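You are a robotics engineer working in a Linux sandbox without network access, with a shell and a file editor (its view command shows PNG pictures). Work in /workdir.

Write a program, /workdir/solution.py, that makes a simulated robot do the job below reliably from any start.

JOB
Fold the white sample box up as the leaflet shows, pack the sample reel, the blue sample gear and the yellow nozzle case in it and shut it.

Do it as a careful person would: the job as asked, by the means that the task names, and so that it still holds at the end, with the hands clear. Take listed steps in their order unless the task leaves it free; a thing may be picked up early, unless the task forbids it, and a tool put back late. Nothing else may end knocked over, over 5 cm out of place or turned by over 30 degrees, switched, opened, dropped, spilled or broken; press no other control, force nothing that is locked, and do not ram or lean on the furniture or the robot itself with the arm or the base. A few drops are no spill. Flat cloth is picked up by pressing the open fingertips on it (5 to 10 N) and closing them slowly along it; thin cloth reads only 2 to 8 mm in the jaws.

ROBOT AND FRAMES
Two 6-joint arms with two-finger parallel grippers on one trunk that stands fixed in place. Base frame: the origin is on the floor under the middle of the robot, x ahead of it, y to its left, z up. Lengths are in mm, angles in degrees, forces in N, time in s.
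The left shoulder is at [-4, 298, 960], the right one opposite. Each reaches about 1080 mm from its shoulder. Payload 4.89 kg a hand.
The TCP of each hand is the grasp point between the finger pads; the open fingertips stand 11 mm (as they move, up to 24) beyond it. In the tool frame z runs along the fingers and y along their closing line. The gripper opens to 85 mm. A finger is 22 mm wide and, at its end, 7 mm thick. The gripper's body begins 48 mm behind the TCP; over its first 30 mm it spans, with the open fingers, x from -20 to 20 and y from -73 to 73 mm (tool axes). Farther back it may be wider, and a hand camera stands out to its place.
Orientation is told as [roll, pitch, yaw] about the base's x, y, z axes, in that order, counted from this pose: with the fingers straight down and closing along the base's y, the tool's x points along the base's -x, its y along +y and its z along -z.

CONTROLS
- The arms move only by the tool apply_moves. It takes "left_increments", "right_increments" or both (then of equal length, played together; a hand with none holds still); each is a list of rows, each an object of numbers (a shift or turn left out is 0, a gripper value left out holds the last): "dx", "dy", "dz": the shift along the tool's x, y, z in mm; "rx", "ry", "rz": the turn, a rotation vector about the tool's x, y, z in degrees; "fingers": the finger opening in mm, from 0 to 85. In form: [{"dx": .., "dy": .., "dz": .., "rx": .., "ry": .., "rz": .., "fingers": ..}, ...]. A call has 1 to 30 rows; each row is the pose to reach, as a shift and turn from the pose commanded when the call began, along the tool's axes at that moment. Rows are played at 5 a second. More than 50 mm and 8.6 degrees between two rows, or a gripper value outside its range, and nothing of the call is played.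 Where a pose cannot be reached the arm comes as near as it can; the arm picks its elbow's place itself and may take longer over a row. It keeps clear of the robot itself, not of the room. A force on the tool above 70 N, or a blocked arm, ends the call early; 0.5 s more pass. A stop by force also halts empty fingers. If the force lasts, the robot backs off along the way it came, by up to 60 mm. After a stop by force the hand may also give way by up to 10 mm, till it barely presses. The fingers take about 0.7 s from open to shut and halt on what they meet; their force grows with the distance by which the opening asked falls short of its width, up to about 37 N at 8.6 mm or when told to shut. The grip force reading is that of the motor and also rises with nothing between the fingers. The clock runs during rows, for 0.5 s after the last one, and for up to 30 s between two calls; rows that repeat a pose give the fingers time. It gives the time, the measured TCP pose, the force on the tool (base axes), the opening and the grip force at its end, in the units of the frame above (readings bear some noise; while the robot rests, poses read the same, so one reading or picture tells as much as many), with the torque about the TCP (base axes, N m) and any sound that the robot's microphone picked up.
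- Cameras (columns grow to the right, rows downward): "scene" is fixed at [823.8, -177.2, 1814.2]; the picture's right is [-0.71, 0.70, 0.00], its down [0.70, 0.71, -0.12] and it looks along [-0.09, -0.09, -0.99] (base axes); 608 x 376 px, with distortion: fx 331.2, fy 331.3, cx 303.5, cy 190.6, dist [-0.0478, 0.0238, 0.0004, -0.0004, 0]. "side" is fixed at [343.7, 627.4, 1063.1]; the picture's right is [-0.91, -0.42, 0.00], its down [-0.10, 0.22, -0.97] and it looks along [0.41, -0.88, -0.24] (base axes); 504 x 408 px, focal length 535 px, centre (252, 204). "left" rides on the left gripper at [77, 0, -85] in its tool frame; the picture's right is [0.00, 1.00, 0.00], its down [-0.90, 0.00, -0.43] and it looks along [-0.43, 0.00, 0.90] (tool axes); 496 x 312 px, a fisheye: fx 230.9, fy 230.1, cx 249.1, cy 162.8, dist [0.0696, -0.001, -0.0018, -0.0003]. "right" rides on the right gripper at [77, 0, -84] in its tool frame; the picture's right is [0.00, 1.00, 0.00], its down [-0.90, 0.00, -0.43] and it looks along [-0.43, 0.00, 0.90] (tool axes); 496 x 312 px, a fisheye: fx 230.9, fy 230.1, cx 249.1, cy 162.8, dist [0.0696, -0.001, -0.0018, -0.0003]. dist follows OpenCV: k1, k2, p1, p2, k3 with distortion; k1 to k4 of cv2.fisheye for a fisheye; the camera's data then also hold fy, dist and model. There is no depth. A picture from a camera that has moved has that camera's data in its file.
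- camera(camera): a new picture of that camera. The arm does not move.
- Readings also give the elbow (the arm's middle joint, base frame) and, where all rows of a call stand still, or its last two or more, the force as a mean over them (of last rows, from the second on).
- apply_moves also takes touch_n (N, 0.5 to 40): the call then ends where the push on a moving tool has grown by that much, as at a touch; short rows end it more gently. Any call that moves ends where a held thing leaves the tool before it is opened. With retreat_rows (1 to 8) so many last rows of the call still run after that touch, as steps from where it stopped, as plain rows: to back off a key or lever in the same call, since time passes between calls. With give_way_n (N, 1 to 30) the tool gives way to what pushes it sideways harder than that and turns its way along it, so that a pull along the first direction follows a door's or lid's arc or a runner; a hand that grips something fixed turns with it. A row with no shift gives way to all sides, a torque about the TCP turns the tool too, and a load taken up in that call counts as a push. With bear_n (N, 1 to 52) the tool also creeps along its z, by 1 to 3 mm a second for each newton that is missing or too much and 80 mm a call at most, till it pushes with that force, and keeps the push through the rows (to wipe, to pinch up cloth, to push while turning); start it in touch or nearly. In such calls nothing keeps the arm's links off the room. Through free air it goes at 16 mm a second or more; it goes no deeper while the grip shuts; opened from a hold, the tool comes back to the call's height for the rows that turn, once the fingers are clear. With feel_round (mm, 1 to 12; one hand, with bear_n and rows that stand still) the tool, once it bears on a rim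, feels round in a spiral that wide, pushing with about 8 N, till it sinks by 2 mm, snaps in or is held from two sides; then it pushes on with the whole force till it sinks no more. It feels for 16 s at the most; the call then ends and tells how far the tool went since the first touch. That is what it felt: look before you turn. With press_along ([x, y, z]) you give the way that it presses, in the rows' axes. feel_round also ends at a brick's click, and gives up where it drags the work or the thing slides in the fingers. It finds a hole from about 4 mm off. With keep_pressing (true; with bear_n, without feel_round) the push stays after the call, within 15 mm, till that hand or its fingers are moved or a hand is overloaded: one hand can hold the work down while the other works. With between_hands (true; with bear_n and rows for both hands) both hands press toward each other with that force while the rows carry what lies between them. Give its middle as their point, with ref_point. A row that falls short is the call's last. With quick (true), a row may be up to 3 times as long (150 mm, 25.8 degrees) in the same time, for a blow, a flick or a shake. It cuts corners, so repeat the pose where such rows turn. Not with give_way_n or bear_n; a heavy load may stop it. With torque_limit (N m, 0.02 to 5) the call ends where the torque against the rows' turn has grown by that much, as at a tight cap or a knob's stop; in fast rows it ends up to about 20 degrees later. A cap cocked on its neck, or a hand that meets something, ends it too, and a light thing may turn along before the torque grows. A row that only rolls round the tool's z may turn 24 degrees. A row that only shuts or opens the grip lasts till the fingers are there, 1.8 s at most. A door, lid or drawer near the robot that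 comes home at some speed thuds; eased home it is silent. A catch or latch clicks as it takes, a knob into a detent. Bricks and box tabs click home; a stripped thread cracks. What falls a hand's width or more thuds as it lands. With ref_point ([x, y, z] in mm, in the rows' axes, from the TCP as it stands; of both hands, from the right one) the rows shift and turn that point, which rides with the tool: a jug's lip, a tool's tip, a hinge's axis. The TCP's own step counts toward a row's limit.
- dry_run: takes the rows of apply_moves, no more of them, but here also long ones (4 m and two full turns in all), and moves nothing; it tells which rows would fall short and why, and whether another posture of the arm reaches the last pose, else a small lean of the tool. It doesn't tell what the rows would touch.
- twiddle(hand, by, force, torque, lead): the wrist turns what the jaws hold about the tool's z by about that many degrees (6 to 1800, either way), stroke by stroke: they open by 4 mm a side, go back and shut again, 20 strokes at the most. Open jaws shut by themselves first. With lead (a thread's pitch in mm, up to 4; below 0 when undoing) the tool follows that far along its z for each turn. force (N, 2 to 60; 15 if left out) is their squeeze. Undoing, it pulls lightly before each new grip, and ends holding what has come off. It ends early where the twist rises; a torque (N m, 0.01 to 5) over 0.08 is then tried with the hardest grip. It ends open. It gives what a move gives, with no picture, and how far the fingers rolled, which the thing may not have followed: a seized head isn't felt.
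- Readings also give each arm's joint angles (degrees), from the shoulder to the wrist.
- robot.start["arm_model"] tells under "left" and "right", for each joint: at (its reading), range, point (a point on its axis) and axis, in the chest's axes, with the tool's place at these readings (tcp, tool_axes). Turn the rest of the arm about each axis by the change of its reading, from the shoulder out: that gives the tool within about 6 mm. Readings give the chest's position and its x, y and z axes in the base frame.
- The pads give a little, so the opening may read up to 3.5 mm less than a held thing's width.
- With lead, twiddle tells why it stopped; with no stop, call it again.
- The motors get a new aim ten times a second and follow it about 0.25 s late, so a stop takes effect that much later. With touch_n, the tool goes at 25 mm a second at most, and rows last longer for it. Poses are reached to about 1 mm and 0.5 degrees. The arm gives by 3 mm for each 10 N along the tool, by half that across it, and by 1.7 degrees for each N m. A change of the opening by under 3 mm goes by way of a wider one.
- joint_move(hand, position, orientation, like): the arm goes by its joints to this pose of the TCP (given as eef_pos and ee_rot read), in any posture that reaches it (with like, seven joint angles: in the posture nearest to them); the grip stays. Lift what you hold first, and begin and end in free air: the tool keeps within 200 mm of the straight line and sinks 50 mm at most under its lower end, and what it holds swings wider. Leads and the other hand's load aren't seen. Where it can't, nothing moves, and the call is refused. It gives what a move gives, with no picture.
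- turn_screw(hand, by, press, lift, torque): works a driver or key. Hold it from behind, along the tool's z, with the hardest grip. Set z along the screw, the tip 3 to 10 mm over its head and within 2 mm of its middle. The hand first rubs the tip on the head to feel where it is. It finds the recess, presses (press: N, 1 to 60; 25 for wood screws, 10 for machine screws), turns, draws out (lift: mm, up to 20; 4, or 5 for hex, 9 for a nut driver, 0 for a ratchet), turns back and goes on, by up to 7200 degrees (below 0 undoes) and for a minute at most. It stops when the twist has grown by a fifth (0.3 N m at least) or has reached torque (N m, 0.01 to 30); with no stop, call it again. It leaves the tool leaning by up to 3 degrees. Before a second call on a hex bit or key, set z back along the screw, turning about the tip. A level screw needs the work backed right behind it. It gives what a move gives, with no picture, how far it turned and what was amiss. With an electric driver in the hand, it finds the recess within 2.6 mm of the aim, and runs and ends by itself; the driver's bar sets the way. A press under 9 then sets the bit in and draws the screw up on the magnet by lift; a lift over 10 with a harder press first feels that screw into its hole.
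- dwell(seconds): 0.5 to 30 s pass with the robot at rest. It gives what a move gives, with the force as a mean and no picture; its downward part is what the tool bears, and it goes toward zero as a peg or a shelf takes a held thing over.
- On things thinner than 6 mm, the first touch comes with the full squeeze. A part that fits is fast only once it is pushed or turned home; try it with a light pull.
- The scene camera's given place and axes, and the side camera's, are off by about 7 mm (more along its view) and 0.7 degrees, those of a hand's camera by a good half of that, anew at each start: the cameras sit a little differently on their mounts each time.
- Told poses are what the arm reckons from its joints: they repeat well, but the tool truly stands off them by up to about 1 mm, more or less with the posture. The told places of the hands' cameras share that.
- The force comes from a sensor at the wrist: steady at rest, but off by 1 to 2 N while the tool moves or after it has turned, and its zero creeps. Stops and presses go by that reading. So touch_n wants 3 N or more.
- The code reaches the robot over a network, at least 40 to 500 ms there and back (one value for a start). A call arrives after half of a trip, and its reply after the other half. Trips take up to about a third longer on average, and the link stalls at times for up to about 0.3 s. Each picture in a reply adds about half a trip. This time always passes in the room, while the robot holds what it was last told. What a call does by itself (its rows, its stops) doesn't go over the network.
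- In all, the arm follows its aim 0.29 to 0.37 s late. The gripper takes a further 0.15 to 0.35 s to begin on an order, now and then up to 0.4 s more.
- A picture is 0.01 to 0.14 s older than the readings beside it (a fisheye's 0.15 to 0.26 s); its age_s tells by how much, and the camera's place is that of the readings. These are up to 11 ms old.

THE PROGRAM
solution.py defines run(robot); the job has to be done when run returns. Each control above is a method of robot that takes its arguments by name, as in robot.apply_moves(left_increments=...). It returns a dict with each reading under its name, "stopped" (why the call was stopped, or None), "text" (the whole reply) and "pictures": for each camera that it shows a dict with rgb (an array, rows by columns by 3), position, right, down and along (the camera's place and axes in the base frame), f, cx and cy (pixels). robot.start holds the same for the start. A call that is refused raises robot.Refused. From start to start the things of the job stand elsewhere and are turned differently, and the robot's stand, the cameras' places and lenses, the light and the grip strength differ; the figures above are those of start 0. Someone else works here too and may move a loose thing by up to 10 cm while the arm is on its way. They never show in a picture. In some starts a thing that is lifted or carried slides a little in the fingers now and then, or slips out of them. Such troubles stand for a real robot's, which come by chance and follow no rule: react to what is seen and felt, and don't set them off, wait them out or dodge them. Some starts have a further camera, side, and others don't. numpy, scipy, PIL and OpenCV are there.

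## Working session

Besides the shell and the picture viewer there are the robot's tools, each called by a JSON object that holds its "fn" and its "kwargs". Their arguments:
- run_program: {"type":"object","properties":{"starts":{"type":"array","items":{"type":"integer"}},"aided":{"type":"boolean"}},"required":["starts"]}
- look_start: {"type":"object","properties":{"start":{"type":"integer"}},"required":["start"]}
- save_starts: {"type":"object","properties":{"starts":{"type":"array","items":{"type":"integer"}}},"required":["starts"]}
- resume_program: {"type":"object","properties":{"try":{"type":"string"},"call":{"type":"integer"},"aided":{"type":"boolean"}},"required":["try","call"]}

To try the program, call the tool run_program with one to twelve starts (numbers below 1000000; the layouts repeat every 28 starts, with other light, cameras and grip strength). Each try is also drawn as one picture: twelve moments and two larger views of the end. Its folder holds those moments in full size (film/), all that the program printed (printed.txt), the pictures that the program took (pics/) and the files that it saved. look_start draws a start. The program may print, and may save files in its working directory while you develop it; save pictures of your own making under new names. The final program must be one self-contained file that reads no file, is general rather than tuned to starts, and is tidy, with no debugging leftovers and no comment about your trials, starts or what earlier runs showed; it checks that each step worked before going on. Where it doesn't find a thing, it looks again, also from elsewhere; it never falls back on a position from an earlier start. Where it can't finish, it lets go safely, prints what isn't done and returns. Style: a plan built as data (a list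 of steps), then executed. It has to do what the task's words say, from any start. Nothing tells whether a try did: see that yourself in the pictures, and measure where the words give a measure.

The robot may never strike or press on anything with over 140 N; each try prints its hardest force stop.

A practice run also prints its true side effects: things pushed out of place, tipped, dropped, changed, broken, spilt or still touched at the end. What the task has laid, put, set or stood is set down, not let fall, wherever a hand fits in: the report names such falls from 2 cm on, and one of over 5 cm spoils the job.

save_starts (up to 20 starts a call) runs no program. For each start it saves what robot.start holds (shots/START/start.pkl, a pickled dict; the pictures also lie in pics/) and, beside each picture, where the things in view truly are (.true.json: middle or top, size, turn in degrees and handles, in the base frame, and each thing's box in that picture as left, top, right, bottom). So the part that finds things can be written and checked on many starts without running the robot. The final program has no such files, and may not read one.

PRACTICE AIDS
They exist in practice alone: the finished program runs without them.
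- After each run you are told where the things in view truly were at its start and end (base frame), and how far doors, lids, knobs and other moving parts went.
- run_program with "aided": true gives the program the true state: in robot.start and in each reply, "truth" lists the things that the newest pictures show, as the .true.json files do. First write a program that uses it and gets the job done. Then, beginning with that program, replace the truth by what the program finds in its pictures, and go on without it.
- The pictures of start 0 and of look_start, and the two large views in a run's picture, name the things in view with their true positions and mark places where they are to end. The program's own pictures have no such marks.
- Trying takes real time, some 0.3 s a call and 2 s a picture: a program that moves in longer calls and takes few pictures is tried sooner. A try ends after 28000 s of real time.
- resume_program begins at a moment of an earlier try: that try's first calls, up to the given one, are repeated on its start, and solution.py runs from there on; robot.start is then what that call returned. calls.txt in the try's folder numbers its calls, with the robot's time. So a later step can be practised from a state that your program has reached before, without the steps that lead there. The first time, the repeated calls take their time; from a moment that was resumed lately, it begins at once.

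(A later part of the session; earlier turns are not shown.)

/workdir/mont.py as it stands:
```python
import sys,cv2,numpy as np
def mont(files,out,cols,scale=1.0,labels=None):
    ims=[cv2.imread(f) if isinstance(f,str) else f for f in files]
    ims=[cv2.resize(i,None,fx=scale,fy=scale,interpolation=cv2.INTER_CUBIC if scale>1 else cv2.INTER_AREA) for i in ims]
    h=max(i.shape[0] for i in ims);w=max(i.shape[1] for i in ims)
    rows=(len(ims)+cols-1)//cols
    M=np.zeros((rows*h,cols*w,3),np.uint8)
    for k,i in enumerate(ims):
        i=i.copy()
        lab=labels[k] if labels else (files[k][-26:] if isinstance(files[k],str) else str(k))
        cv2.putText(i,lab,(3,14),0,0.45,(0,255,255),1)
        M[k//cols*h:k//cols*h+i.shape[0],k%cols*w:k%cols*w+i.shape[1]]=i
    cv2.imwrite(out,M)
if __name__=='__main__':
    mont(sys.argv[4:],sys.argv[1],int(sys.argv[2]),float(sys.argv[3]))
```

{"fn": "run_program", "kwargs": {"starts": [57,59,63,64,76,77,79,83], "aided": true}}

```text
start 57: the program ran to its end; ended at 938 s after 438 calls; force stops 0; side effects: none; picture: runs/039_start57/film.png
truly, at the start (base frame, mm): white sample box middle [617.0, -130.0, 741.0], turned -1.0 degrees; sample reel middle [731.0, -285.0, 749.0], turned 51.0 degrees; white sample box inside top [617.0, -128.0, 742.0], turned -1.0 degrees; blue sample gear middle [712.0, -389.0, 748.0], turned 128.0 degrees; yellow nozzle case middle [574.0, -248.0, 750.0], turned -42.0 degrees; white sample box lid middle [620.0, 59.0, 741.0], turned to -0.0 degrees (shut 90.0, open 0.0); white sample box right lid wing middle [718.0, 61.0, 741.0], turned to 0.0 degrees (shut 90.0, open 0.0); white sample box back wall middle [618.0, -33.0, 741.0], turned to -0.0 degrees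 (shut 90.0, open 0.0); white sample box right back ear middle [726.0, -36.0, 741.0], turned to 0.0 degrees (shut 90.0, open 0.0); white sample box lid flap middle [621.0, 147.0, 741.0], turned to -0.0 degrees (shut 90.0, open 0.0); white sample box left lid wing middle [522.0, 64.0, 741.0], turned to 0.0 degrees (shut 90.0, open 0.0); white sample box left back ear middle [511.0, -32.0, 741.0], turned to 0.0 degrees (shut 90.0, open 0.0); white sample box left front ear middle [508.0, -224.0, 741.0], turned to 0.0 degrees (shut 90.0, open 0.0); white sample box right side middle [725.0, -131.0, 741.0], turned to -0.0 degrees (shut 90.0, open 0.0); white sample box inner wall middle [615.0, -283.0, 741.0], turned to 0.0 degrees (shut 90.0, open 0.0); white sample box left side middle [509.0, -128.0, 741.0], turned to -0.0 degrees (shut 90.0, open 0.0)
truly, at the end (base frame, mm): white sample box middle [569.0, 65.0, 741.0], turned -2.0 degrees; sample reel middle [558.0, 40.0, 751.0], turned 0.0 degrees; white sample box inside top [569.0, 66.0, 742.0], turned -2.0 degrees; blue sample gear middle [559.0, 93.0, 750.0], turned -103.0 degrees; yellow nozzle case middle [613.0, 68.0, 750.0], turned -1.0 degrees; white sample box wall top middle [567.0, -3.0, 794.0], turned to 86.3 degrees (shut 90.0, open 0.0); white sample box front wall middle [567.0, -5.0, 768.0], turned to 89.5 degrees (shut 90.0, open 0.0); white sample box inner wall middle [567.0, 0.0, 768.0], turned to 93.0 degrees (shut 90.0, open 0.0); white sample box lid flap middle [568.0, 4.0, 771.0], turned to 87.3 degrees (shut 90.0, open 0.0); white sample box right front ear middle [619.0, -4.0, 767.0], turned to 89.6 degrees (shut 90.0, open 0.0); white sample box left front ear middle [515.0, -1.0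, 767.0], turned to 89.6 degrees (shut 90.0, open 0.0); white sample box lid middle [569.0, 70.0, 794.0], turned to 92.5 degrees (shut 90.0, open 0.0); white sample box right lid wing middle [645.0, 65.0, 773.0], turned to 94.3 degrees (shut 90.0, open 0.0); white sample box left lid wing middle [493.0, 69.0, 773.0], turned to 94.0 degrees (shut 90.0, open 0.0); white sample box right side middle [650.0, 62.0, 768.0], turned to 89.6 degrees (shut 90.0, open 0.0); white sample box left side middle [488.0, 67.0, 768.0], turned to 89.6 degrees (shut 90.0, open 0.0)
truly, parts that move: white sample box lid turns from 90 (shut) to 0 (open) degrees: -0 at the start, -1 to 92.5 on the way, 92.5 at the end; white sample box right lid wing turns from 90 (shut) to 0 (open) degrees: 0 at the start, 0 to 158 on the way, 94.3 at the end; white sample box back wall turns from 90 (shut) to 0 (open) degrees: -0 at the start, -1 to 90.5 on the way, 87.8 at the end; white sample box right back ear turns from 90 (shut) to 0 (open) degrees: 0 at the start, -27.7 to 166 on the way, 89.5 at the end; white sample box lid flap turns from 90 (shut) to 0 (open) degrees: -0 at the start, -0 to 117.9 on the way, 87.3 at the end; white sample box left lid wing turns from 90 (shut) to 0 (open) degrees: 0 at the start, -0.1 to 157.6 on the way, 94 at the end; white sample box left back ear turns from 90 (shut) to 0 (open) degrees: 0 at the start, -27.7 to 168.6 on the way, 89.5 at the end; white sample box left front ear turns from 90 (shut) to 0 (open) degrees: 0 at the start, -27.7 to 164.3 on the way, 89.6 at the end

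start 59: the program ran to its end; ended at 861 s after 407 calls; force stops 0; side effects: none; picture: runs/039_start59/film.png
truly, at the start (base frame, mm): white sample box middle [751.0, -21.0, 741.0], turned 0.0 degrees; sample reel middle [830.0, -321.0, 749.0], turned 108.0 degrees; white sample box inside top [751.0, -20.0, 742.0], turned 0.0 degrees; blue sample gear middle [833.0, -453.0, 748.0], turned -34.0 degrees; yellow nozzle case middle [681.0, -349.0, 748.0], turned 3.0 degrees; white sample box left back ear middle [645.0, 75.0, 741.0], turned to 0.0 degrees (shut 90.0, open 0.0); white sample box left lid wing middle [655.0, 172.0, 741.0], turned to 0.0 degrees (shut 90.0, open 0.0); white sample box left side middle [644.0, -20.0, 741.0], turned to -0.0 degrees (shut 90.0, open 0.0); white sample box back wall middle [752.0, 75.0, 741.0], turned to -0.0 degrees (shut 90.0, open 0.0); white sample box lid middle [752.0, 168.0, 741.0], turned to 0.0 degrees (shut 90.0, open 0.0); white sample box left front ear middle [643.0, -117.0, 741.0], turned to -0.0 degrees (shut 90.0, open 0.0); white sample box lid flap middle [753.0, 256.0, 741.0], turned to 0.0 degrees (shut 90.0, open 0.0); white sample box right back ear middle [859.0, 74.0, 741.0], turned to 0.0 degrees (shut 90.0, open 0.0); white sample box right lid wing middle [850.0, 171.0, 741.0], turned to 0.0 degrees (shut 90.0, open 0.0); white sample box front wall middle [751.0, -117.0, 741.0], turned to -0.0 degrees (shut 90.0, open 0.0); white sample box right side middle [859.0, -21.0, 741.0], turned to -0.0 degrees (shut 90.0, open 0.0)
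truly, at the end (base frame, mm): white sample box middle [709.0, 71.0, 741.0], turned -1.0 degrees; sample reel middle [700.0, 46.0, 751.0], turned 46.0 degrees; white sample box inside top [709.0, 72.0, 742.0], turned -1.0 degrees; blue sample gear middle [700.0, 99.0, 750.0], turned 85.0 degrees; yellow nozzle case middle [753.0, 74.0, 750.0], turned -2.0 degrees; white sample box wall top middle [708.0, 4.0, 794.0], turned to 85.0 degrees (shut 90.0, open 0.0); white sample box front wall middle [708.0, 1.0, 768.0], turned to 89.5 degrees (shut 90.0, open 0.0); white sample box inner wall middle [708.0, 7.0, 768.0], turned to 94.2 degrees (shut 90.0, open 0.0); white sample box lid flap middle [708.0, 9.0, 771.0], turned to 89.8 degrees (shut 90.0, open 0.0); white sample box left front ear middle [656.0, 5.0, 768.0], turned to 89.6 degrees (shut 90.0, open 0.0); white sample box right front ear middle [760.0, 3.0, 768.0], turned to 89.6 degrees (shut 90.0, open 0.0); white sample box lid middle [709.0, 75.0, 794.0], turned to 90.4 degrees (shut 90.0, open 0.0); white sample box left lid wing middle [633.0, 73.0, 773.0], turned to 93.4 degrees (shut 90.0, open 0.0); white sample box right lid wing middle [785.0, 70.0, 773.0], turned to 94.3 degrees (shut 90.0, open 0.0); white sample box left side middle [628.0, 73.0, 768.0], turned to 89.2 degrees (shut 90.0, open 0.0); white sample box right side middle [791.0, 70.0, 768.0], turned to 89.2 degrees (shut 90.0, open 0.0)
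truly, parts that move: white sample box left back ear turns from 90 (shut) to 0 (open) degrees: 0 at the start, -27.7 to 171 on the way, 89.6 at the end; white sample box left lid wing turns from 90 (shut) to 0 (open) degrees: 0 at the start, 0 to 156.6 on the way, 93.4 at the end; white sample box left side turns from 90 (shut) to 0 (open) degrees: -0 at the start, -0 to 150 on the way, 89.2 at the end; white sample box back wall turns from 90 (shut) to 0 (open) degrees: -0 at the start, -2.1 to 90.5 on the way, 90 at the end; white sample box lid turns from 90 (shut) to 0 (open) degrees: 0 at the start, -0.9 to 90.4 on the way, 90.4 at the end; white sample box left front ear turns from 90 (shut) to 0 (open) degrees: -0 at the start, -27.7 to 165.1 on the way, 89.6 at the end; white sample box lid flap turns from 90 (shut) to 0 (open) degrees: 0 at the start, 0 to 113.6 on the way, 89.8 at the end; white sample box right back ear turns from 90 (shut) to 0 (open) degrees: 0 at the start, -27.7 to 162.8 on the way, 89.6 at the end

start 63: the program ran to its end; ended at 938 s after 429 calls; force stops 0; side effects: none; picture: runs/039_start63/film.png
truly, at the start (base frame, mm): white sample box middle [638.0, -203.0, 741.0], turned 5.0 degrees; sample reel middle [776.0, -510.0, 749.0], turned 31.0 degrees; white sample box inside top [638.0, -202.0, 742.0], turned 5.0 degrees; blue sample gear middle [680.0, -468.0, 748.0], turned 139.0 degrees; yellow nozzle case middle [569.0, -452.0, 748.0], turned -85.0 degrees; white sample box left lid wing middle [524.0, -20.0, 741.0], turned to 0.0 degrees (shut 90.0, open 0.0); white sample box lid middle [622.0, -15.0, 741.0], turned to 0.0 degrees (shut 90.0, open 0.0); white sample box lid flap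 middle [614.0, 73.0, 741.0], turned to 0.0 degrees (shut 90.0, open 0.0); white sample box left back ear middle [523.0, -117.0, 741.0], turned to 0.0 degrees (shut 90.0, open 0.0); white sample box back wall middle [630.0, -107.0, 741.0], turned to -0.0 degrees (shut 90.0, open 0.0); white sample box right lid wing middle [719.0, -3.0, 741.0], turned to 0.0 degrees (shut 90.0, open 0.0); white sample box right back ear middle [737.0, -99.0, 741.0], turned to 0.0 degrees (shut 90.0, open 0.0); white sample box left side middle [531.0, -212.0, 741.0], turned to -0.0 degrees (shut 90.0, open 0.0); white sample box left front ear middle [540.0, -308.0, 741.0], turned to -0.0 degrees (shut 90.0, open 0.0); white sample box inner wall middle [651.0, -356.0, 741.0], turned to -0.0 degrees (shut 90.0, open 0.0); white sample box right side middle [745.0, -194.0, 741.0], turned to -0.0 degrees (shut 90.0, open 0.0)
truly, at the end (base frame, mm): white sample box middle [612.0, 64.0, 741.0], turned -2.0 degrees; sample reel middle [600.0, 39.0, 751.0], turned -31.0 degrees; white sample box inside top [612.0, 65.0, 742.0], turned -2.0 degrees; blue sample gear middle [604.0, 91.0, 750.0], turned -104.0 degrees; yellow nozzle case middle [654.0, 66.0, 750.0], turned -2.0 degrees; white sample box wall top middle [609.0, -3.0, 794.0], turned to 92.5 degrees (shut 90.0, open 0.0); white sample box front wall middle [608.0, -6.0, 768.0], turned to 89.5 degrees (shut 90.0, open 0.0); white sample box inner wall middle [609.0, -1.0, 768.0], turned to 86.7 degrees (shut 90.0, open 0.0); white sample box lid flap middle [609.0, 3.0, 771.0], turned to 87.3 degrees (shut 90.0, open 0.0); white sample box right front ear middle [660.0, -6.0, 767.0], turned to 89.6 degrees (shut 90.0, open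 0.0); white sample box left front ear middle [557.0, -1.0, 767.0], turned to 89.6 degrees (shut 90.0, open 0.0); white sample box lid middle [612.0, 70.0, 794.0], turned to 92.5 degrees (shut 90.0, open 0.0); white sample box right lid wing middle [687.0, 63.0, 773.0], turned to 94.8 degrees (shut 90.0, open 0.0); white sample box right side middle [693.0, 61.0, 768.0], turned to 89.6 degrees (shut 90.0, open 0.0); white sample box left lid wing middle [535.0, 69.0, 773.0], turned to 93.4 degrees (shut 90.0, open 0.0); white sample box left side middle [530.0, 68.0, 768.0], turned to 89.6 degrees (shut 90.0, open 0.0)
truly, parts that move: white sample box left lid wing turns from 90 (shut) to 0 (open) degrees: 0 at the start, 0 to 156.7 on the way, 93.4 at the end; white sample box lid turns from 90 (shut) to 0 (open) degrees: 0 at the start, -0.9 to 92.5 on the way, 92.5 at the end; white sample box lid flap turns from 90 (shut) to 0 (open) degrees: 0 at the start, 0 to 116.5 on the way, 87.3 at the end; white sample box left back ear turns from 90 (shut) to 0 (open) degrees: 0 at the start, -27.7 to 167.2 on the way, 89.5 at the end; white sample box back wall turns from 90 (shut) to 0 (open) degrees: -0 at the start, -1.7 to 90.5 on the way, 87.8 at the end; white sample box right lid wing turns from 90 (shut) to 0 (open) degrees: 0 at the start, 0 to 158.9 on the way, 94.8 at the end; white sample box right back ear turns from 90 (shut) to 0 (open) degrees: 0 at the start, -27.7 to 167.2 on the way, 89.5 at the end; white sample box left side turns from 90 (shut) to 0 (open) degrees: -0 at the start, -0 to 150.1 on the way, 89.6 at the end

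start 64: the program ran to its end; ended at 807 s after 342 calls; force stops 0; side effects: none; picture: runs/039_start64/film.png
truly, at the start (base frame, mm): white sample box middle [622.0, 62.0, 741.0], turned -163.0 degrees; sample reel middle [577.0, -367.0, 749.0], turned -25.0 degrees; white sample box inside top [622.0, 61.0, 742.0], turned -163.0 degrees; blue sample gear middle [733.0, -312.0, 748.0], turned -6.0 degrees; yellow nozzle case middle [805.0, -290.0, 748.0], turned -121.0 degrees; white sample box right front ear middle [491.0, 124.0, 741.0], turned to -0.0 degrees (shut 90.0, open 0.0); white sample box right side middle [518.0, 31.0, 741.0], turned to -0.0 degrees (shut 90.0, open 0.0); white sample box front wall middle [594.0, 154.0, 741.0], turned to -0.0 degrees (shut 90.0, open 0.0); white sample box wall top middle [586.0, 182.0, 741.0], turned to -0.0 degrees (shut 90.0, open 0.0); white sample box inner wall middle [578.0, 209.0, 741.0], turned to -0.0 degrees (shut 90.0, open 0.0); white sample box right back ear middle [546.0, -60.0, 741.0], turned to 0.0 degrees (shut 90.0, open 0.0); white sample box back wall middle [649.0, -30.0, 741.0], turned to -0.0 degrees (shut 90.0, open 0.0); white sample box left front ear middle [697.0, 185.0, 741.0], turned to -0.0 degrees (shut 90.0, open 0.0); white sample box left side middle [725.0, 93.0, 741.0], turned to -0.0 degrees (shut 90.0, open 0.0); white sample box left back ear middle [752.0, 1.0, 741.0], turned to 0.0 degrees (shut 90.0, open 0.0); white sample box lid middle [676.0, -119.0, 741.0], turned to 0.0 degrees (shut 90.0, open 0.0)
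truly, at the end (base frame, mm): white sample box middle [561.0, 75.0, 741.0], turned -2.0 degrees; sample reel middle [527.0, -347.0, 749.0], turned -30.0 degrees; white sample box inside top [561.0, 76.0, 742.0], turned -2.0 degrees; blue sample gear middle [733.0, -312.0, 748.0], turned -6.0 degrees; yellow nozzle case middle [805.0, -290.0, 748.0], turned -121.0 degrees; white sample box lid flap middle [569.0, 283.0, 881.0], turned to 59.2 degrees (shut 90.0, open 0.0); white sample box wall top middle [558.0, 8.0, 794.0], turned to 87.1 degrees (shut 90.0, open 0.0); white sample box front wall middle [558.0, 5.0, 768.0], turned to 89.5 degrees (shut 90.0, open 0.0); white sample box inner wall middle [559.0, 10.0, 768.0], turned to 92.1 degrees (shut 90.0, open 0.0); white sample box right front ear middle [610.0, 6.0, 767.0], turned to 89.6 degrees (shut 90.0, open 0.0); white sample box lid middle [567.0, 236.0, 817.0], turned to -0.0 degrees (shut 90.0, open 0.0); white sample box left front ear middle [507.0, 10.0, 767.0], turned to 89.6 degrees (shut 90.0, open 0.0); white sample box left lid wing middle [490.0, 229.0, 835.0], turned to 92.6 degrees (shut 90.0, open 0.0); white sample box right lid wing middle [643.0, 223.0, 835.0], turned to 93.8 degrees (shut 90.0, open 0.0); white sample box right side middle [642.0, 72.0, 768.0], turned to 89.5 degrees (shut 90.0, open 0.0); white sample box left side middle [480.0, 78.0, 768.0], turned to 89.7 degrees (shut 90.0, open 0.0)
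truly, parts that move: white sample box right front ear turns from 90 (shut) to 0 (open) degrees: -0 at the start, -27.7 to 162.2 on the way, 89.6 at the end; white sample box right side turns from 90 (shut) to 0 (open) degrees: -0 at the start, -0 to 149.1 on the way, 89.5 at the end; white sample box front wall turns from 90 (shut) to 0 (open) degrees: -0 at the start, -0.2 to 90.5 on the way, 89.5 at the end; white sample box wall top turns from 90 (shut) to 0 (open) degrees: -0 at the start, -0 to 90.6 on the way, 87.1 at the end; white sample box inner wall turns from 90 (shut) to 0 (open) degrees: -0 at the start, -0 to 140.2 on the way, 92.1 at the end; white sample box right back ear turns from 90 (shut) to 0 (open) degrees: 0 at the start, -27.7 to 166.6 on the way, 87.5 at the end; white sample box back wall turns from 90 (shut) to 0 (open) degrees: -0 at the start, -2.5 to 39.7 on the way, 39.7 at the end; white sample box left front ear turns from 90 (shut) to 0 (open) degrees: -0 at the start, -27.7 to 165.8 on the way, 89.6 at the end
Could not pack the reel: the reel is not squarely in the fingers
Could not pack the reel: out of reach
Could not pack the reel: out of reach
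FAILED 17

start 76: the program ran to its end; ended at 707 s after 340 calls; force stops 0; side effects: none; picture: runs/039_start76/film.png
truly, at the start (base frame, mm): white sample box middle [751.0, -145.0, 741.0], turned -39.0 degrees; sample reel middle [948.0, -386.0, 749.0], turned 8.0 degrees; white sample box inside top [751.0, -144.0, 742.0], turned -39.0 degrees; blue sample gear middle [853.0, -379.0, 748.0], turned 173.0 degrees; yellow nozzle case middle [773.0, -437.0, 748.0], turned -34.0 degrees; white sample box left back ear middle [728.0, -3.0, 741.0], turned to 0.0 degrees (shut 90.0, open 0.0); white sample box left lid wing middle [797.0, 66.0, 741.0], turned to 0.0 degrees (shut 90.0, open 0.0); white sample box left side middle [667.0, -77.0, 741.0], turned to -0.0 degrees (shut 90.0, open 0.0); white sample box back wall middle [811.0, -70.0, 741.0], turned to -0.0 degrees (shut 90.0, open 0.0); white sample box left front ear middle [607.0, -152.0, 741.0], turned to -0.0 degrees (shut 90.0, open 0.0); white sample box lid middle [870.0, 1.0, 741.0], turned to 0.0 degrees (shut 90.0, open 0.0); white sample box inner wall middle [653.0, -264.0, 741.0], turned to -0.0 degrees (shut 90.0, open 0.0); white sample box lid flap middle [926.0, 70.0, 741.0], turned to 0.0 degrees (shut 90.0, open 0.0); white sample box wall top middle [671.0, -242.0, 741.0], turned to -0.0 degrees (shut 90.0, open 0.0); white sample box front wall middle [690.0, -219.0, 741.0], turned to -0.0 degrees (shut 90.0, open 0.0); white sample box right back ear middle [894.0, -139.0, 741.0], turned to 0.0 degrees (shut 90.0, open 0.0)
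truly, at the end (base frame, mm): white sample box middle [711.0, 77.0, 741.0], turned -1.0 degrees; sample reel middle [782.0, -279.0, 749.0], turned -6.0 degrees; white sample box inside top [711.0, 79.0, 742.0], turned -1.0 degrees; blue sample gear middle [853.0, -379.0, 748.0], turned 173.0 degrees; yellow nozzle case middle [773.0, -437.0, 748.0], turned -34.0 degrees; white sample box lid flap middle [715.0, 285.0, 881.0], turned to 59.8 degrees (shut 90.0, open 0.0); white sample box wall top middle [709.0, 10.0, 794.0], turned to 86.3 degrees (shut 90.0, open 0.0); white sample box lid middle [714.0, 239.0, 817.0], turned to 0.0 degrees (shut 90.0, open 0.0); white sample box front wall middle [709.0, 8.0, 768.0], turned to 89.5 degrees (shut 90.0, open 0.0); white sample box left lid wing middle [638.0, 230.0, 835.0], turned to 94.0 degrees (shut 90.0, open 0.0); white sample box inner wall middle [709.0, 13.0, 768.0], turned to 92.9 degrees (shut 90.0, open 0.0); white sample box left front ear middle [657.0, 11.0, 768.0], turned to 89.6 degrees (shut 90.0, open 0.0); white sample box right front ear middle [761.0, 9.0, 768.0], turned to 89.6 degrees (shut 90.0, open 0.0); white sample box right lid wing middle [789.0, 227.0, 835.0], turned to 94.6 degrees (shut 90.0, open 0.0); white sample box left side middle [629.0, 79.0, 768.0], turned to 89.4 degrees (shut 90.0, open 0.0); white sample box right side middle [792.0, 76.0, 768.0], turned to 89.4 degrees (shut 90.0, open 0.0)
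truly, parts that move: white sample box left back ear turns from 90 (shut) to 0 (open) degrees: 0 at the start, -27.7 to 167.2 on the way, 86.8 at the end; white sample box left lid wing turns from 90 (shut) to 0 (open) degrees: 0 at the start, 0 to 157.5 on the way, 94 at the end; white sample box left side turns from 90 (shut) to 0 (open) degrees: -0 at the start, -0 to 149.8 on the way, 89.4 at the end; white sample box back wall turns from 90 (shut) to 0 (open) degrees: -0 at the start, -2.1 to 39.7 on the way, 39.7 at the end; white sample box left front ear turns from 90 (shut) to 0 (open) degrees: -0 at the start, -27.7 to 165 on the way, 89.6 at the end; white sample box lid turns from 90 (shut) to 0 (open) degrees: 0 at the start, -1 to 11.5 on the way, 0 at the end; white sample box inner wall turns from 90 (shut) to 0 (open) degrees: -0 at the start, -0 to 138.5 on the way, 92.9 at the end; white sample box lid flap turns from 90 (shut) to 0 (open) degrees: 0 at the start, 0 to 103.7 on the way, 59.8 at the end
Could not pack the reel: stopped in row 16 (right hand): the held thing left the tool; the commanded pose is now the measured one
Could not pack the reel: out of reach
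Could not pack the reel: out of reach
FAILED 17

start 77: the program ran to its end; ended at 815 s after 408 calls; force stops 0; side effects: none; picture: runs/039_start77/film.png
truly, at the start (base frame, mm): white sample box middle [801.0, 49.0, 741.0], turned 165.0 degrees; sample reel middle [725.0, -369.0, 749.0], turned -109.0 degrees; white sample box inside top [800.0, 48.0, 742.0], turned 165.0 degrees; blue sample gear middle [637.0, -309.0, 748.0], turned -54.0 degrees; yellow nozzle case middle [626.0, -403.0, 748.0], turned -46.0 degrees; white sample box right front ear middle [721.0, 169.0, 741.0], turned to -0.0 degrees (shut 90.0, open 0.0); white sample box right side middle [697.0, 76.0, 741.0], turned to -0.0 degrees (shut 90.0, open 0.0); white sample box right back ear middle [673.0, -16.0, 741.0], turned to 0.0 degrees (shut 90.0, open 0.0); white sample box front wall middle [825.0, 142.0, 741.0], turned to -0.0 degrees (shut 90.0, open 0.0); white sample box wall top middle [832.0, 170.0, 741.0], turned to -0.0 degrees (shut 90.0, open 0.0); white sample box inner wall middle [840.0, 198.0, 741.0], turned to -0.0 degrees (shut 90.0, open 0.0); white sample box back wall middle [776.0, -44.0, 741.0], turned to -0.0 degrees (shut 90.0, open 0.0); white sample box right lid wing middle [658.0, -112.0, 741.0], turned to 0.0 degrees (shut 90.0, open 0.0); white sample box left front ear middle [929.0, 115.0, 741.0], turned to -0.0 degrees (shut 90.0, open 0.0); white sample box lid flap middle [731.0, -219.0, 741.0], turned to 0.0 degrees (shut 90.0, open 0.0); white sample box left side middle [905.0, 22.0, 741.0], turned to -0.0 degrees (shut 90.0, open 0.0)
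truly, at the end (base frame, mm): white sample box middle [668.0, 62.0, 741.0], turned -5.0 degrees; sample reel middle [656.0, 37.0, 751.0], turned -163.0 degrees; white sample box inside top [668.0, 63.0, 742.0], turned -5.0 degrees; blue sample gear middle [661.0, 90.0, 750.0], turned 71.0 degrees; yellow nozzle case middle [711.0, 62.0, 750.0], turned -5.0 degrees; white sample box wall top middle [662.0, -6.0, 794.0], turned to 88.2 degrees (shut 90.0, open 0.0); white sample box front wall middle [662.0, -8.0, 768.0], turned to 89.5 degrees (shut 90.0, open 0.0); white sample box inner wall middle [662.0, -3.0, 768.0], turned to 91.0 degrees (shut 90.0, open 0.0); white sample box right front ear middle [714.0, -10.0, 767.0], turned to 89.6 degrees (shut 90.0, open 0.0); white sample box lid flap middle [663.0, 1.0, 770.0], turned to 87.0 degrees (shut 90.0, open 0.0); white sample box left front ear middle [610.0, -1.0, 768.0], turned to 89.6 degrees (shut 90.0, open 0.0); white sample box lid middle [669.0, 67.0, 793.0], turned to 92.8 degrees (shut 90.0, open 0.0); white sample box right lid wing middle [744.0, 57.0, 773.0], turned to 93.9 degrees (shut 90.0, open 0.0); white sample box right side middle [749.0, 55.0, 768.0], turned to 89.5 degrees (shut 90.0, open 0.0); white sample box left lid wing middle [592.0, 71.0, 773.0], turned to 93.0 degrees (shut 90.0, open 0.0); white sample box left side middle [587.0, 69.0, 768.0], turned to 89.5 degrees (shut 90.0, open 0.0)
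truly, parts that move: white sample box right front ear turns from 90 (shut) to 0 (open) degrees: -0 at the start, -27.7 to 163.5 on the way, 89.6 at the end; white sample box right side turns from 90 (shut) to 0 (open) degrees: -0 at the start, -0 to 149.7 on the way, 89.5 at the end; white sample box right back ear turns from 90 (shut) to 0 (open) degrees: 0 at the start, -27.7 to 167 on the way, 89.5 at the end; white sample box front wall turns from 90 (shut) to 0 (open) degrees: -0 at the start, -0 to 90.5 on the way, 89.5 at the end; white sample box wall top turns from 90 (shut) to 0 (open) degrees: -0 at the start, -0 to 90.8 on the way, 88.2 at the end; white sample box inner wall turns from 90 (shut) to 0 (open) degrees: -0 at the start, -0 to 140.5 on the way, 91 at the end; white sample box back wall turns from 90 (shut) to 0 (open) degrees: -0 at the start, -2.1 to 90.5 on the way, 87.8 at the end; white sample box right lid wing turns from 90 (shut) to 0 (open) degrees: 0 at the start, 0 to 158.2 on the way, 93.9 at the end

start 79: the program ran to its end; ended at 916 s after 403 calls; force stops 0; side effects: none; picture: runs/039_start79/film.png
truly, at the start (base frame, mm): white sample box middle [676.0, -134.0, 741.0], turned 18.0 degrees; sample reel middle [598.0, -359.0, 749.0], turned -122.0 degrees; white sample box inside top [676.0, -133.0, 742.0], turned 18.0 degrees; blue sample gear middle [439.0, -247.0, 748.0], turned 81.0 degrees; yellow nozzle case middle [530.0, -455.0, 748.0], turned -135.0 degrees; white sample box left lid wing middle [525.0, 20.0, 741.0], turned to 0.0 degrees (shut 90.0, open 0.0); white sample box left back ear middle [545.0, -75.0, 741.0], turned to 0.0 degrees (shut 90.0, open 0.0); white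 sample box lid middle [619.0, 46.0, 741.0], turned to 0.0 degrees (shut 90.0, open 0.0); white sample box back wall middle [647.0, -42.0, 741.0], turned to -0.0 degrees (shut 90.0, open 0.0); white sample box lid flap middle [592.0, 131.0, 741.0], turned to 0.0 degrees (shut 90.0, open 0.0); white sample box left side middle [573.0, -166.0, 741.0], turned to -0.0 degrees (shut 90.0, open 0.0); white sample box right lid wing middle [711.0, 79.0, 741.0], turned to 0.0 degrees (shut 90.0, open 0.0); white sample box right back ear middle [749.0, -10.0, 741.0], turned to 0.0 degrees (shut 90.0, open 0.0); white sample box right side middle [779.0, -101.0, 741.0], turned to -0.0 degrees (shut 90.0, open 0.0); white sample box left front ear middle [603.0, -258.0, 741.0], turned to -0.0 degrees (shut 90.0, open 0.0); white sample box front wall middle [705.0, -225.0, 741.0], turned to -0.0 degrees (shut 90.0, open 0.0)
truly, at the end (base frame, mm): white sample box middle [511.0, 68.0, 741.0], turned 0.0 degrees; sample reel middle [502.0, 43.0, 751.0], turned -163.0 degrees; white sample box inside top [511.0, 69.0, 742.0], turned 0.0 degrees; blue sample gear middle [502.0, 96.0, 750.0], turned -129.0 degrees; yellow nozzle case middle [553.0, 71.0, 750.0], turned -90.0 degrees; white sample box wall top middle [510.0, 0.0, 794.0], turned to 86.1 degrees (shut 90.0, open 0.0); white sample box front wall middle [510.0, -2.0, 768.0], turned to 89.5 degrees (shut 90.0, open 0.0); white sample box inner wall middle [511.0, 3.0, 768.0], turned to 93.1 degrees (shut 90.0, open 0.0); white sample box lid flap middle [511.0, 7.0, 771.0], turned to 87.2 degrees (shut 90.0, open 0.0); white sample box left front ear middle [458.0, 1.0, 768.0], turned to 89.6 degrees (shut 90.0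, open 0.0); white sample box right front ear middle [563.0, 0.0, 768.0], turned to 89.6 degrees (shut 90.0, open 0.0); white sample box lid middle [511.0, 73.0, 793.0], turned to 92.7 degrees (shut 90.0, open 0.0); white sample box left lid wing middle [435.0, 71.0, 773.0], turned to 93.5 degrees (shut 90.0, open 0.0); white sample box right lid wing middle [587.0, 70.0, 773.0], turned to 93.7 degrees (shut 90.0, open 0.0); white sample box left side middle [430.0, 68.0, 768.0], turned to 89.3 degrees (shut 90.0, open 0.0); white sample box right side middle [592.0, 67.0, 768.0], turned to 89.3 degrees (shut 90.0, open 0.0)
truly, parts that move: white sample box left lid wing turns from 90 (shut) to 0 (open) degrees: 0 at the start, 0 to 156.9 on the way, 93.5 at the end; white sample box left back ear turns from 90 (shut) to 0 (open) degrees: 0 at the start, -27.7 to 170.8 on the way, 89.5 at the end; white sample box lid turns from 90 (shut) to 0 (open) degrees: 0 at the start, -1 to 92.7 on the way, 92.7 at the end; white sample box back wall turns from 90 (shut) to 0 (open) degrees: -0 at the start, -1.3 to 90.5 on the way, 87.8 at the end; white sample box lid flap turns from 90 (shut) to 0 (open) degrees: 0 at the start, 0 to 115.6 on the way, 87.2 at the end; white sample box left side turns from 90 (shut) to 0 (open) degrees: -0 at the start, -0 to 149.9 on the way, 89.3 at the end; white sample box right lid wing turns from 90 (shut) to 0 (open) degrees: 0 at the start, 0 to 157.7 on the way, 93.7 at the end; white sample box right back ear turns from 90 (shut) to 0 (open) degrees: 0 at the start, -27.7 to 166.8 on the way, 89.5 at the end

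start 83: the program ran to its end; ended at 954 s after 419 calls; force stops 0; side effects: none; picture: runs/039_start83/film.png
truly, at the start (base frame, mm): white sample box middle [725.0, -83.0, 741.0], turned 4.0 degrees; sample reel middle [993.0, -264.0, 749.0], turned 63.0 degrees; white sample box inside top [725.0, -82.0, 742.0], turned 4.0 degrees; blue sample gear middle [847.0, -302.0, 748.0], turned 148.0 degrees; yellow nozzle case middle [621.0, -405.0, 748.0], turned 83.0 degrees; white sample box left lid wing middle [613.0, 101.0, 741.0], turned to 0.0 degrees (shut 90.0, open 0.0); white sample box left back ear middle [611.0, 4.0, 741.0], turned to 0.0 degrees (shut 90.0, open 0.0); white sample box lid middle [711.0, 105.0, 741.0], turned to 0.0 degrees (shut 90.0, open 0.0); white sample box lid flap middle [704.0, 193.0, 741.0], turned to 0.0 degrees (shut 90.0, open 0.0); white sample box back wall middle [718.0, 13.0, 741.0], turned to -0.0 degrees (shut 90.0, open 0.0); white sample box left front ear middle [625.0, -187.0, 741.0], turned to -0.0 degrees (shut 90.0, open 0.0); white sample box left side middle [618.0, -91.0, 741.0], turned to -0.0 degrees (shut 90.0, open 0.0); white sample box inner wall middle [737.0, -236.0, 741.0], turned to -0.0 degrees (shut 90.0, open 0.0); white sample box wall top middle [735.0, -208.0, 741.0], turned to -0.0 degrees (shut 90.0, open 0.0); white sample box front wall middle [732.0, -179.0, 741.0], turned to -0.0 degrees (shut 90.0, open 0.0); white sample box right lid wing middle [808.0, 116.0, 741.0], turned to 0.0 degrees (shut 90.0, open 0.0)
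truly, at the end (base frame, mm): white sample box middle [661.0, 67.0, 741.0], turned -1.0 degrees; sample reel middle [651.0, 41.0, 751.0], turned 2.0 degrees; white sample box inside top [661.0, 68.0, 742.0], turned -1.0 degrees; blue sample gear middle [651.0, 94.0, 750.0], turned -92.0 degrees; yellow nozzle case middle [704.0, 71.0, 750.0], turned 180.0 degrees; white sample box wall top middle [661.0, -1.0, 794.0], turned to 86.0 degrees (shut 90.0, open 0.0); white sample box front wall middle [661.0, -3.0, 768.0], turned to 89.5 degrees (shut 90.0, open 0.0); white sample box inner wall middle [661.0, 2.0, 768.0], turned to 93.2 degrees (shut 90.0, open 0.0); white sample box lid flap middle [661.0, 5.0, 770.0], turned to 87.5 degrees (shut 90.0, open 0.0); white sample box left front ear middle [609.0, 0.0, 768.0], turned to 89.6 degrees (shut 90.0, open 0.0); white sample box right front ear middle [713.0, -1.0, 768.0], turned to 89.6 degrees (shut 90.0, open 0.0); white sample box lid middle [661.0, 72.0, 793.0], turned to 92.5 degrees (shut 90.0, open 0.0); white sample box left lid wing middle [585.0, 69.0, 773.0], turned to 94.6 degrees (shut 90.0, open 0.0); white sample box right lid wing middle [737.0, 68.0, 773.0], turned to 94.6 degrees (shut 90.0, open 0.0); white sample box left side middle [580.0, 68.0, 768.0], turned to 89.3 degrees (shut 90.0, open 0.0); white sample box right side middle [743.0, 66.0, 768.0], turned to 89.3 degrees (shut 90.0, open 0.0)
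truly, parts that move: white sample box left lid wing turns from 90 (shut) to 0 (open) degrees: 0 at the start, 0 to 158.5 on the way, 94.6 at the end; white sample box left back ear turns from 90 (shut) to 0 (open) degrees: 0 at the start, -28.4 to 168 on the way, 91.2 at the end; white sample box lid turns from 90 (shut) to 0 (open) degrees: 0 at the start, -0.9 to 92.5 on the way, 92.5 at the end; white sample box lid flap turns from 90 (shut) to 0 (open) degrees: 0 at the start, 0 to 117.5 on the way, 87.5 at the end; white sample box back wall turns from 90 (shut) to 0 (open) degrees: -0 at the start, -2.3 to 90.5 on the way, 88.2 at the end; white sample box left front ear turns from 90 (shut) to 0 (open) degrees: -0 at the start, -28.5 to 164 on the way, 89.6 at the end; white sample box left side turns from 90 (shut) to 0 (open) degrees: -0 at the start, -0 to 150.3 on the way, 89.3 at the end; white sample box inner wall turns from 90 (shut) to 0 (open) degrees: -0 at the start, -0 to 139.8 on the way, 93.2 at the end
```

```bash
cd /workdir; ./sm 039 | cut -c1-230; for s in 64 76; do awk '/^STEP/{s=$2} s==17' runs/039_start$s/log.txt | cut -c1-200 | head -42; done
```

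```text
== 039_start57 | 
  11  LOOK 233 right 655/919 err x+0.4 y-0.1 z+0.2 yaw-0.2 FW=57(46)
  12  [266] grip<lock_front_wall:162 R[-37.6,-66.9,26.5]w9.2 | WT=88 IW=91 heard: click, click
  END 438 937.6 LS=90 RS=90 LF=90 LB=90 RB=90 IW=93 BW=88 LID=92 LW=94 RW=94 FL=87 RF=90 FW=90 WT=86
  minshare 0.71 median err [ 0.1  -0.05  0.2 ]
== 039_start59 | 
  5  LOOK 115 left 997/1033 err x-3.9 y-0.8 z+0.1 yaw-0.6 RS=85(89)
  6  LOOK 122 left 1070/1116 err x-4.0 y-0.2 z+0.1 yaw-0.5 RB=83(84)
  12  [220] press<lock_front_wall:160 L[29.9,-67.2,55.9]w0.0 | WT=88 IW=91 heard: click, click
  END 407 860.7 LS=89 RS=89 LF=90 LB=90 RB=90 FW=90 BW=90 LID=90 LW=93 RW=94 FL=90 WT=85 IW=94 RF=90
  minshare 0.85 median err [-0.5 -0.2  0.1]
== 039_start63 | 
  12  [221] press<lock_front_wall:160 L[30.2,-66.3,54.5]w0.0 | WT=88 IW=92 heard: click, click
  END 429 938.3 LS=90 RS=90 LF=90 LB=90 RB=90 IW=87 BW=88 LID=92 LW=93 RW=95 FL=87 FW=90 WT=92 RF=90
  minshare 0.81 median err [ 0.4 -0.2  0.2]
== 039_start64 | Could not pack the reel: the reel is not squarely in the fingers / Could not pack the reel: out of reach / Could not pack the reel: out of reach / FAILED 17
  11  LOOK 196 right 666/874 err x-0.8 y+0.1 z+0.5 yaw+0.3 FW=59(46)
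  12  [229] grip<lock_front_wall:162 R[-37.0,-68.5,26.4]w7.9 | WT=91 IW=90 box[560,76,744,-2,3] heard: click, click
  17  [333] travel<hover R[13.9,-54.0,195.4]w0.0 | right hand out of reach, approached as far as the arm can: row 7 (row 7: the arm would meet the other arm; short by 4.0 mm and 0.0 degrees)
  17  [340] travel<hover R[14.3,-51.2,195.2]w0.0 | right hand out of reach, approached as far as the arm can: row 8 (row 8: the arm would meet the other arm; short by 41.0 mm and 0.0 degrees)
  minshare 0.76 median err [ 0.  -0.2  0.5]
== 039_start76 | Could not pack the reel: stopped in row 16 (right hand): the held thing left the tool; the commanded pose is now the measured one / Could not pack the reel: out of reach / Could not pack the reel: out of reach / F
  12  [226] grip<lock_front_wall:162 R[-37.5,-66.8,26.4]w8.8 | WT=89 IW=91 heard: click, click
  17  [320] travel<pack:19 R[39.6,-256.0,25.8]w0.0 | reel[782,-279,749,0,0] stopped in row 16 (right hand): the held thing left the tool; the commanded pose is now the measured one
  17  [331] travel<hover R[15.8,-49.9,195.4]w0.0 | right hand out of reach, approached as far as the arm can: row 8 (row 8: the arm would meet the other arm; short by 38.0 mm and 0.0 degrees)
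  17  [338] travel<hover R[15.5,-52.7,195.7]w0.0 | right hand out of reach, approached as far as the arm can: row 8 (row 8: the arm would meet the other arm; short by 41.0 mm and 0.0 degrees)
  minshare 0.79 median err [-0.5 -0.1  0. ]
== 039_start77 | 
  3  LOOK 74 left 793/884 err x+5.9 y-2.2 z-0.2 yaw-1.5 RS=81(89)
  11  LOOK 188 right 883/982 err x-0.9 y+1.5 z-0.2 yaw+0.0 FW=54(46)
  12  [220] grip<lock_front_wall:162 R[-37.5,-70.9,26.2]w8.5 | WT=91 IW=89 box[668,71,743,-4,1] heard: click, click
  END 408 815.4 LS=90 RS=90 LF=90 RF=90 RB=90 FW=90 WT=88 IW=91 BW=88 RW=94 FL=87 LB=90 LID=93 LW=93
  minshare 0.78 median err [-0.45 -0.3  -0.2 ]
== 039_start79 | 
  6  LOOK 122 left 1052/1106 err x-3.4 y+0.8 z+0.6 yaw-0.8 RB=85(87)
  11  LOOK 186 right 715/898 err x+0.4 y+0.6 z+0.6 yaw+0.1 FW=58(45)
  12  [218] grip<lock_front_wall:162 R[-37.5,-66.8,26.3]w8.8 | WT=88 IW=91 heard: click, click
  END 403 916.2 LS=89 RS=89 LF=90 LB=90 RB=90 FW=90 BW=88 LID=93 LW=94 RW=94 FL=87 RF=90 WT=86 IW=93
  minshare 0.80 median err [0.35 0.8  0.6 ]
== 039_start83 | 
  11  LOOK 188 right 649/902 err x+0.9 y-1.0 z-0.3 yaw-0.1 FW=58(46)
  12  [225] grip<lock_front_wall:162 R[-38.0,-67.3,26.3]w9.2 | WT=88 IW=91 BW=-2 heard: click, click
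  END 419 954.0 LS=89 LF=90 LB=91 FW=90 WT=86 IW=93 BW=88 LID=92 LW=95 RW=95 FL=88 RF=90 RS=89 RB=90
  minshare 0.72 median err [ 0.65 -1.   -0.3 ]
STEP 17 call 314 t=745.7 pack the reel  LS=90 RS=90 LF=90 RF=90 LB=88 RB=88 FW=90 WT=87 IW=92 BW=40 RW=94 LW=93 FL=59
. [315] travel<hover R[15.5,0.5,194.9]F[-0.5,0.4,-0.4]w0.0 |
. [316] wait<shoot |
 LOOK 317 right 1143/1203 err x+1.1 y-2.1 z+0.5 yaw+0.3 
. SPOT 317 reel right None
. [318] travel<pick_up:64 R[7.6,-412.6,104.5]F[-1.1,-3.5,-0.3]w80.4 |
. [319] wait<shoot |
. SPOT 320 reel right ('0.94', [0.2, -2.5, 0.5], None)
. [321] travel<pick_up:76 R[30.5,-441.4,65.1]F[-1.3,-3.4,-0.5]w79.9 |
 [322] pick_up:77<pack:15 R[30.1,-441.5,-0.5]F[0.5,0.5,0.3]w79.9 | reel[527,-347,749,0,0]
 [323] grip<pick_up:80 R[30.1,-441.4,-0.4]F[0.0,-0.1,0.4]w0.0 |
 [324] back_off:41<attempt:50 R[29.9,-441.4,19.7]F[0.2,-0.2,-0.1]w0.0 |
 [325] back_off:42<attempt:50 R[29.6,-441.3,59.5]F[-0.3,0.2,-0.5]w0.0 |
. [326] travel<hover L[-20.7,406.5,195.4]F[-0.1,0.1,-0.2]w0.0 |
. [327] rise<travel R[30.3,-442.1,99.9]F[-0.3,0.4,-0.1]w0.0 |
. [328] travel<hover R[2.2,-275.0,195.2]F[1.5,3.6,0.2]w0.0 |
. [329] travel<hover L[-20.9,406.0,195.3]F[0.0,0.1,-0.1]w0.0 |
. [330] travel<hover L[14.5,40.2,194.2]F[0.3,0.4,0.2]w0.0 |
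. [331] wait<shoot |
 LOOK 332 left 1104/1293 err x+0.5 y-1.0 z+0.5 yaw+1.0 
 [333] travel<hover R[13.9,-54.0,195.4]F[-4.1,-52.3,1.2]w0.0 | right hand out of reach, approached as far as the arm can: row 7 (row 7: the arm would meet the other arm; short by 4.0 mm and 0.0 degree
. [334] travel<hover L[-15.8,390.9,225.5]F[0.4,0.1,-0.1]w0.0 |
. [335] travel<hover R[0.0,-275.4,194.6]F[0.8,4.0,0.2]w0.0 |
. [336] travel<hover L[-14.5,404.9,195.6]F[0.2,0.7,0.0]w0.0 |
. [337] travel<hover L[13.9,40.4,195.4]F[-0.3,-0.3,-0.5]w0.0 |
. [338] wait<shoot |
 LOOK 339 left 1106/1359 err x+0.9 y-0.9 z+0.5 yaw+1.1 
 [340] travel<hover R[14.3,-51.2,195.2]F[-3.2,-54.1,-0.2]w0.0 | right hand out of reach, approached as far as the arm can: row 8 (row 8: the arm would meet the other arm; short by 41.0 mm and 0.0 degr
. [341] travel<hover L[-18.6,390.8,228.0]F[0.2,0.3,0.0]w0.0 |
. [342] travel<hover R[-1.6,-275.3,195.0]F[1.3,4.1,0.2]w0.0 |
FAILED pack the reel
STEP 17 call 309 t=648.5 pack the reel  LS=89 LF=90 LB=87 RB=86 FW=90 WT=86 IW=93 BW=40 LW=94 FL=60 RF=90 RS=89 RW=95
. [310] travel<hover R[15.0,0.5,194.9]F[-0.6,1.0,-0.6]w0.0 |
. [311] wait<shoot |
 LOOK 312 right 1159/1294 err x+0.5 y-0.7 z-0.0 yaw-0.1 
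. SPOT 312 reel right None
 [313] travel<pick_up:64 R[213.9,-437.5,104.8]F[0.4,-0.1,0.1]w80.8 | leaflet[1155,-27,873,-82,0]
. [314] wait<shoot |
. SPOT 315 reel right ('0.93', [0.5, -0.5, -0.0], None)
. [316] travel<pick_up:76 R[248.5,-457.5,65.4]F[1.3,0.1,-0.2]w80.8 |
 [317] pick_up:77<pack:15 R[247.9,-457.7,0.2]F[-0.7,-0.1,0.3]w80.8 |
 [318] grip<pick_up:80 R[247.9,-457.7,0.3]F[-0.5,0.0,-0.1]w54.1 |
 [319] rise<pick_up:83 R[248.0,-457.7,26.4]F[-0.5,0.1,-0.7]w54.1 | reel[948,-386,775,0,0]
 [320] travel<pack:19 R[39.6,-256.0,25.8]F[0.8,-1.2,0.1]w0.0 | reel[782,-279,749,0,0] stopped in row 16 (right hand): the held thing left the tool; the commanded pose is now the measured one
 [321] grip<back_off:34 R[39.4,-256.1,27.3]F[0.8,-0.7,0.2]w0.0 |
 [322] back_off:41<attempt:50 R[39.6,-256.1,47.6]F[0.8,-0.5,-0.1]w0.0 |
 [323] back_off:42<attempt:50 R[39.2,-255.4,87.4]F[0.9,-0.6,0.0]w0.0 |
. [324] travel<hover L[-15.4,402.8,196.1]F[0.0,0.0,-0.4]w0.0 |
. [325] rise<travel R[38.9,-255.8,100.6]F[0.8,-0.5,-0.5]w0.0 |
. [326] travel<hover R[-0.1,-276.4,195.6]F[-1.7,0.7,0.0]w0.0 |
. [327] travel<hover L[-15.5,403.0,195.3]F[0.3,-0.3,0.0]w0.0 |
. [328] travel<hover L[14.4,40.2,196.6]F[-0.1,0.0,0.2]w0.0 |
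. [329] wait<shoot |
 LOOK 330 left 1044/1301 err x-0.1 y-1.6 z-0.0 yaw+0.6 
 [331] travel<hover R[15.8,-49.9,195.4]F[-8.2,-50.5,0.9]w0.0 | right hand out of reach, approached as far as the arm can: row 8 (row 8: the arm would meet the other arm; short by 38.0 mm and 0.0 degre
. [332] travel<hover L[-12.6,388.6,223.9]F[-0.2,-0.5,-0.1]w0.0 |
. [333] travel<hover R[-4.7,-276.0,194.6]F[-1.7,0.5,0.2]w0.0 |
. [334] travel<hover L[-9.0,403.8,195.0]F[0.0,-0.7,0.6]w0.0 |
. [335] travel<hover L[14.2,39.8,194.8]F[-0.3,0.0,-0.1]w0.0 |
. [336] wait<shoot |
 LOOK 337 left 1015/1287 err x-0.0 y-1.0 z-0.0 yaw+0.7 
 [338] travel<hover R[15.5,-52.7,195.7]F[-8.6,-50.4,0.4]w0.0 | right hand out of reach, approached as far as the arm can: row 8 (row 8: the arm would meet the other arm; short by 41.0 mm and 0.0 degre
. [339] travel<hover L[-8.7,387.6,223.3]F[-0.3,-0.1,0.1]w0.0 |
. [340] travel<hover R[-5.1,-276.8,194.5]F[-0.8,0.3,0.0]w0.0 |
FAILED pack the reel
```

```bash
cd /workdir && ls v | head -50; ls runs | head -8; ls runs/00[1-3]*/pics | head -40
```

```text
a.png
b.png
003_start0
004_start4
005_start4
006_start4
007_start4
008_start4
009_start4
010_start12
000_left.json
000_left.png
000_right.json
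000_right.png
000_scene.json
000_scene.png
000_side.json
000_side.png
002_left.json
002_left.png
004_left.json
004_left.png
007_left.json
007_left.png
009_left.json
009_left.png
011_left.json
011_left.png
014_left.json
014_left.png
016_left.json
016_left.png
```

```bash
cd /workdir && python3 - <<'E'
import cv2,glob
from mont import mont
fs=sorted(glob.glob('runs/003_start0/pics/0[01]*_left.png'))[1:]
mont([cv2.imread(f) for f in fs[-6:]],'v/a.png',3,1,[f[-12:] for f in fs[-6:]])
E
```

```text
(no output)
```

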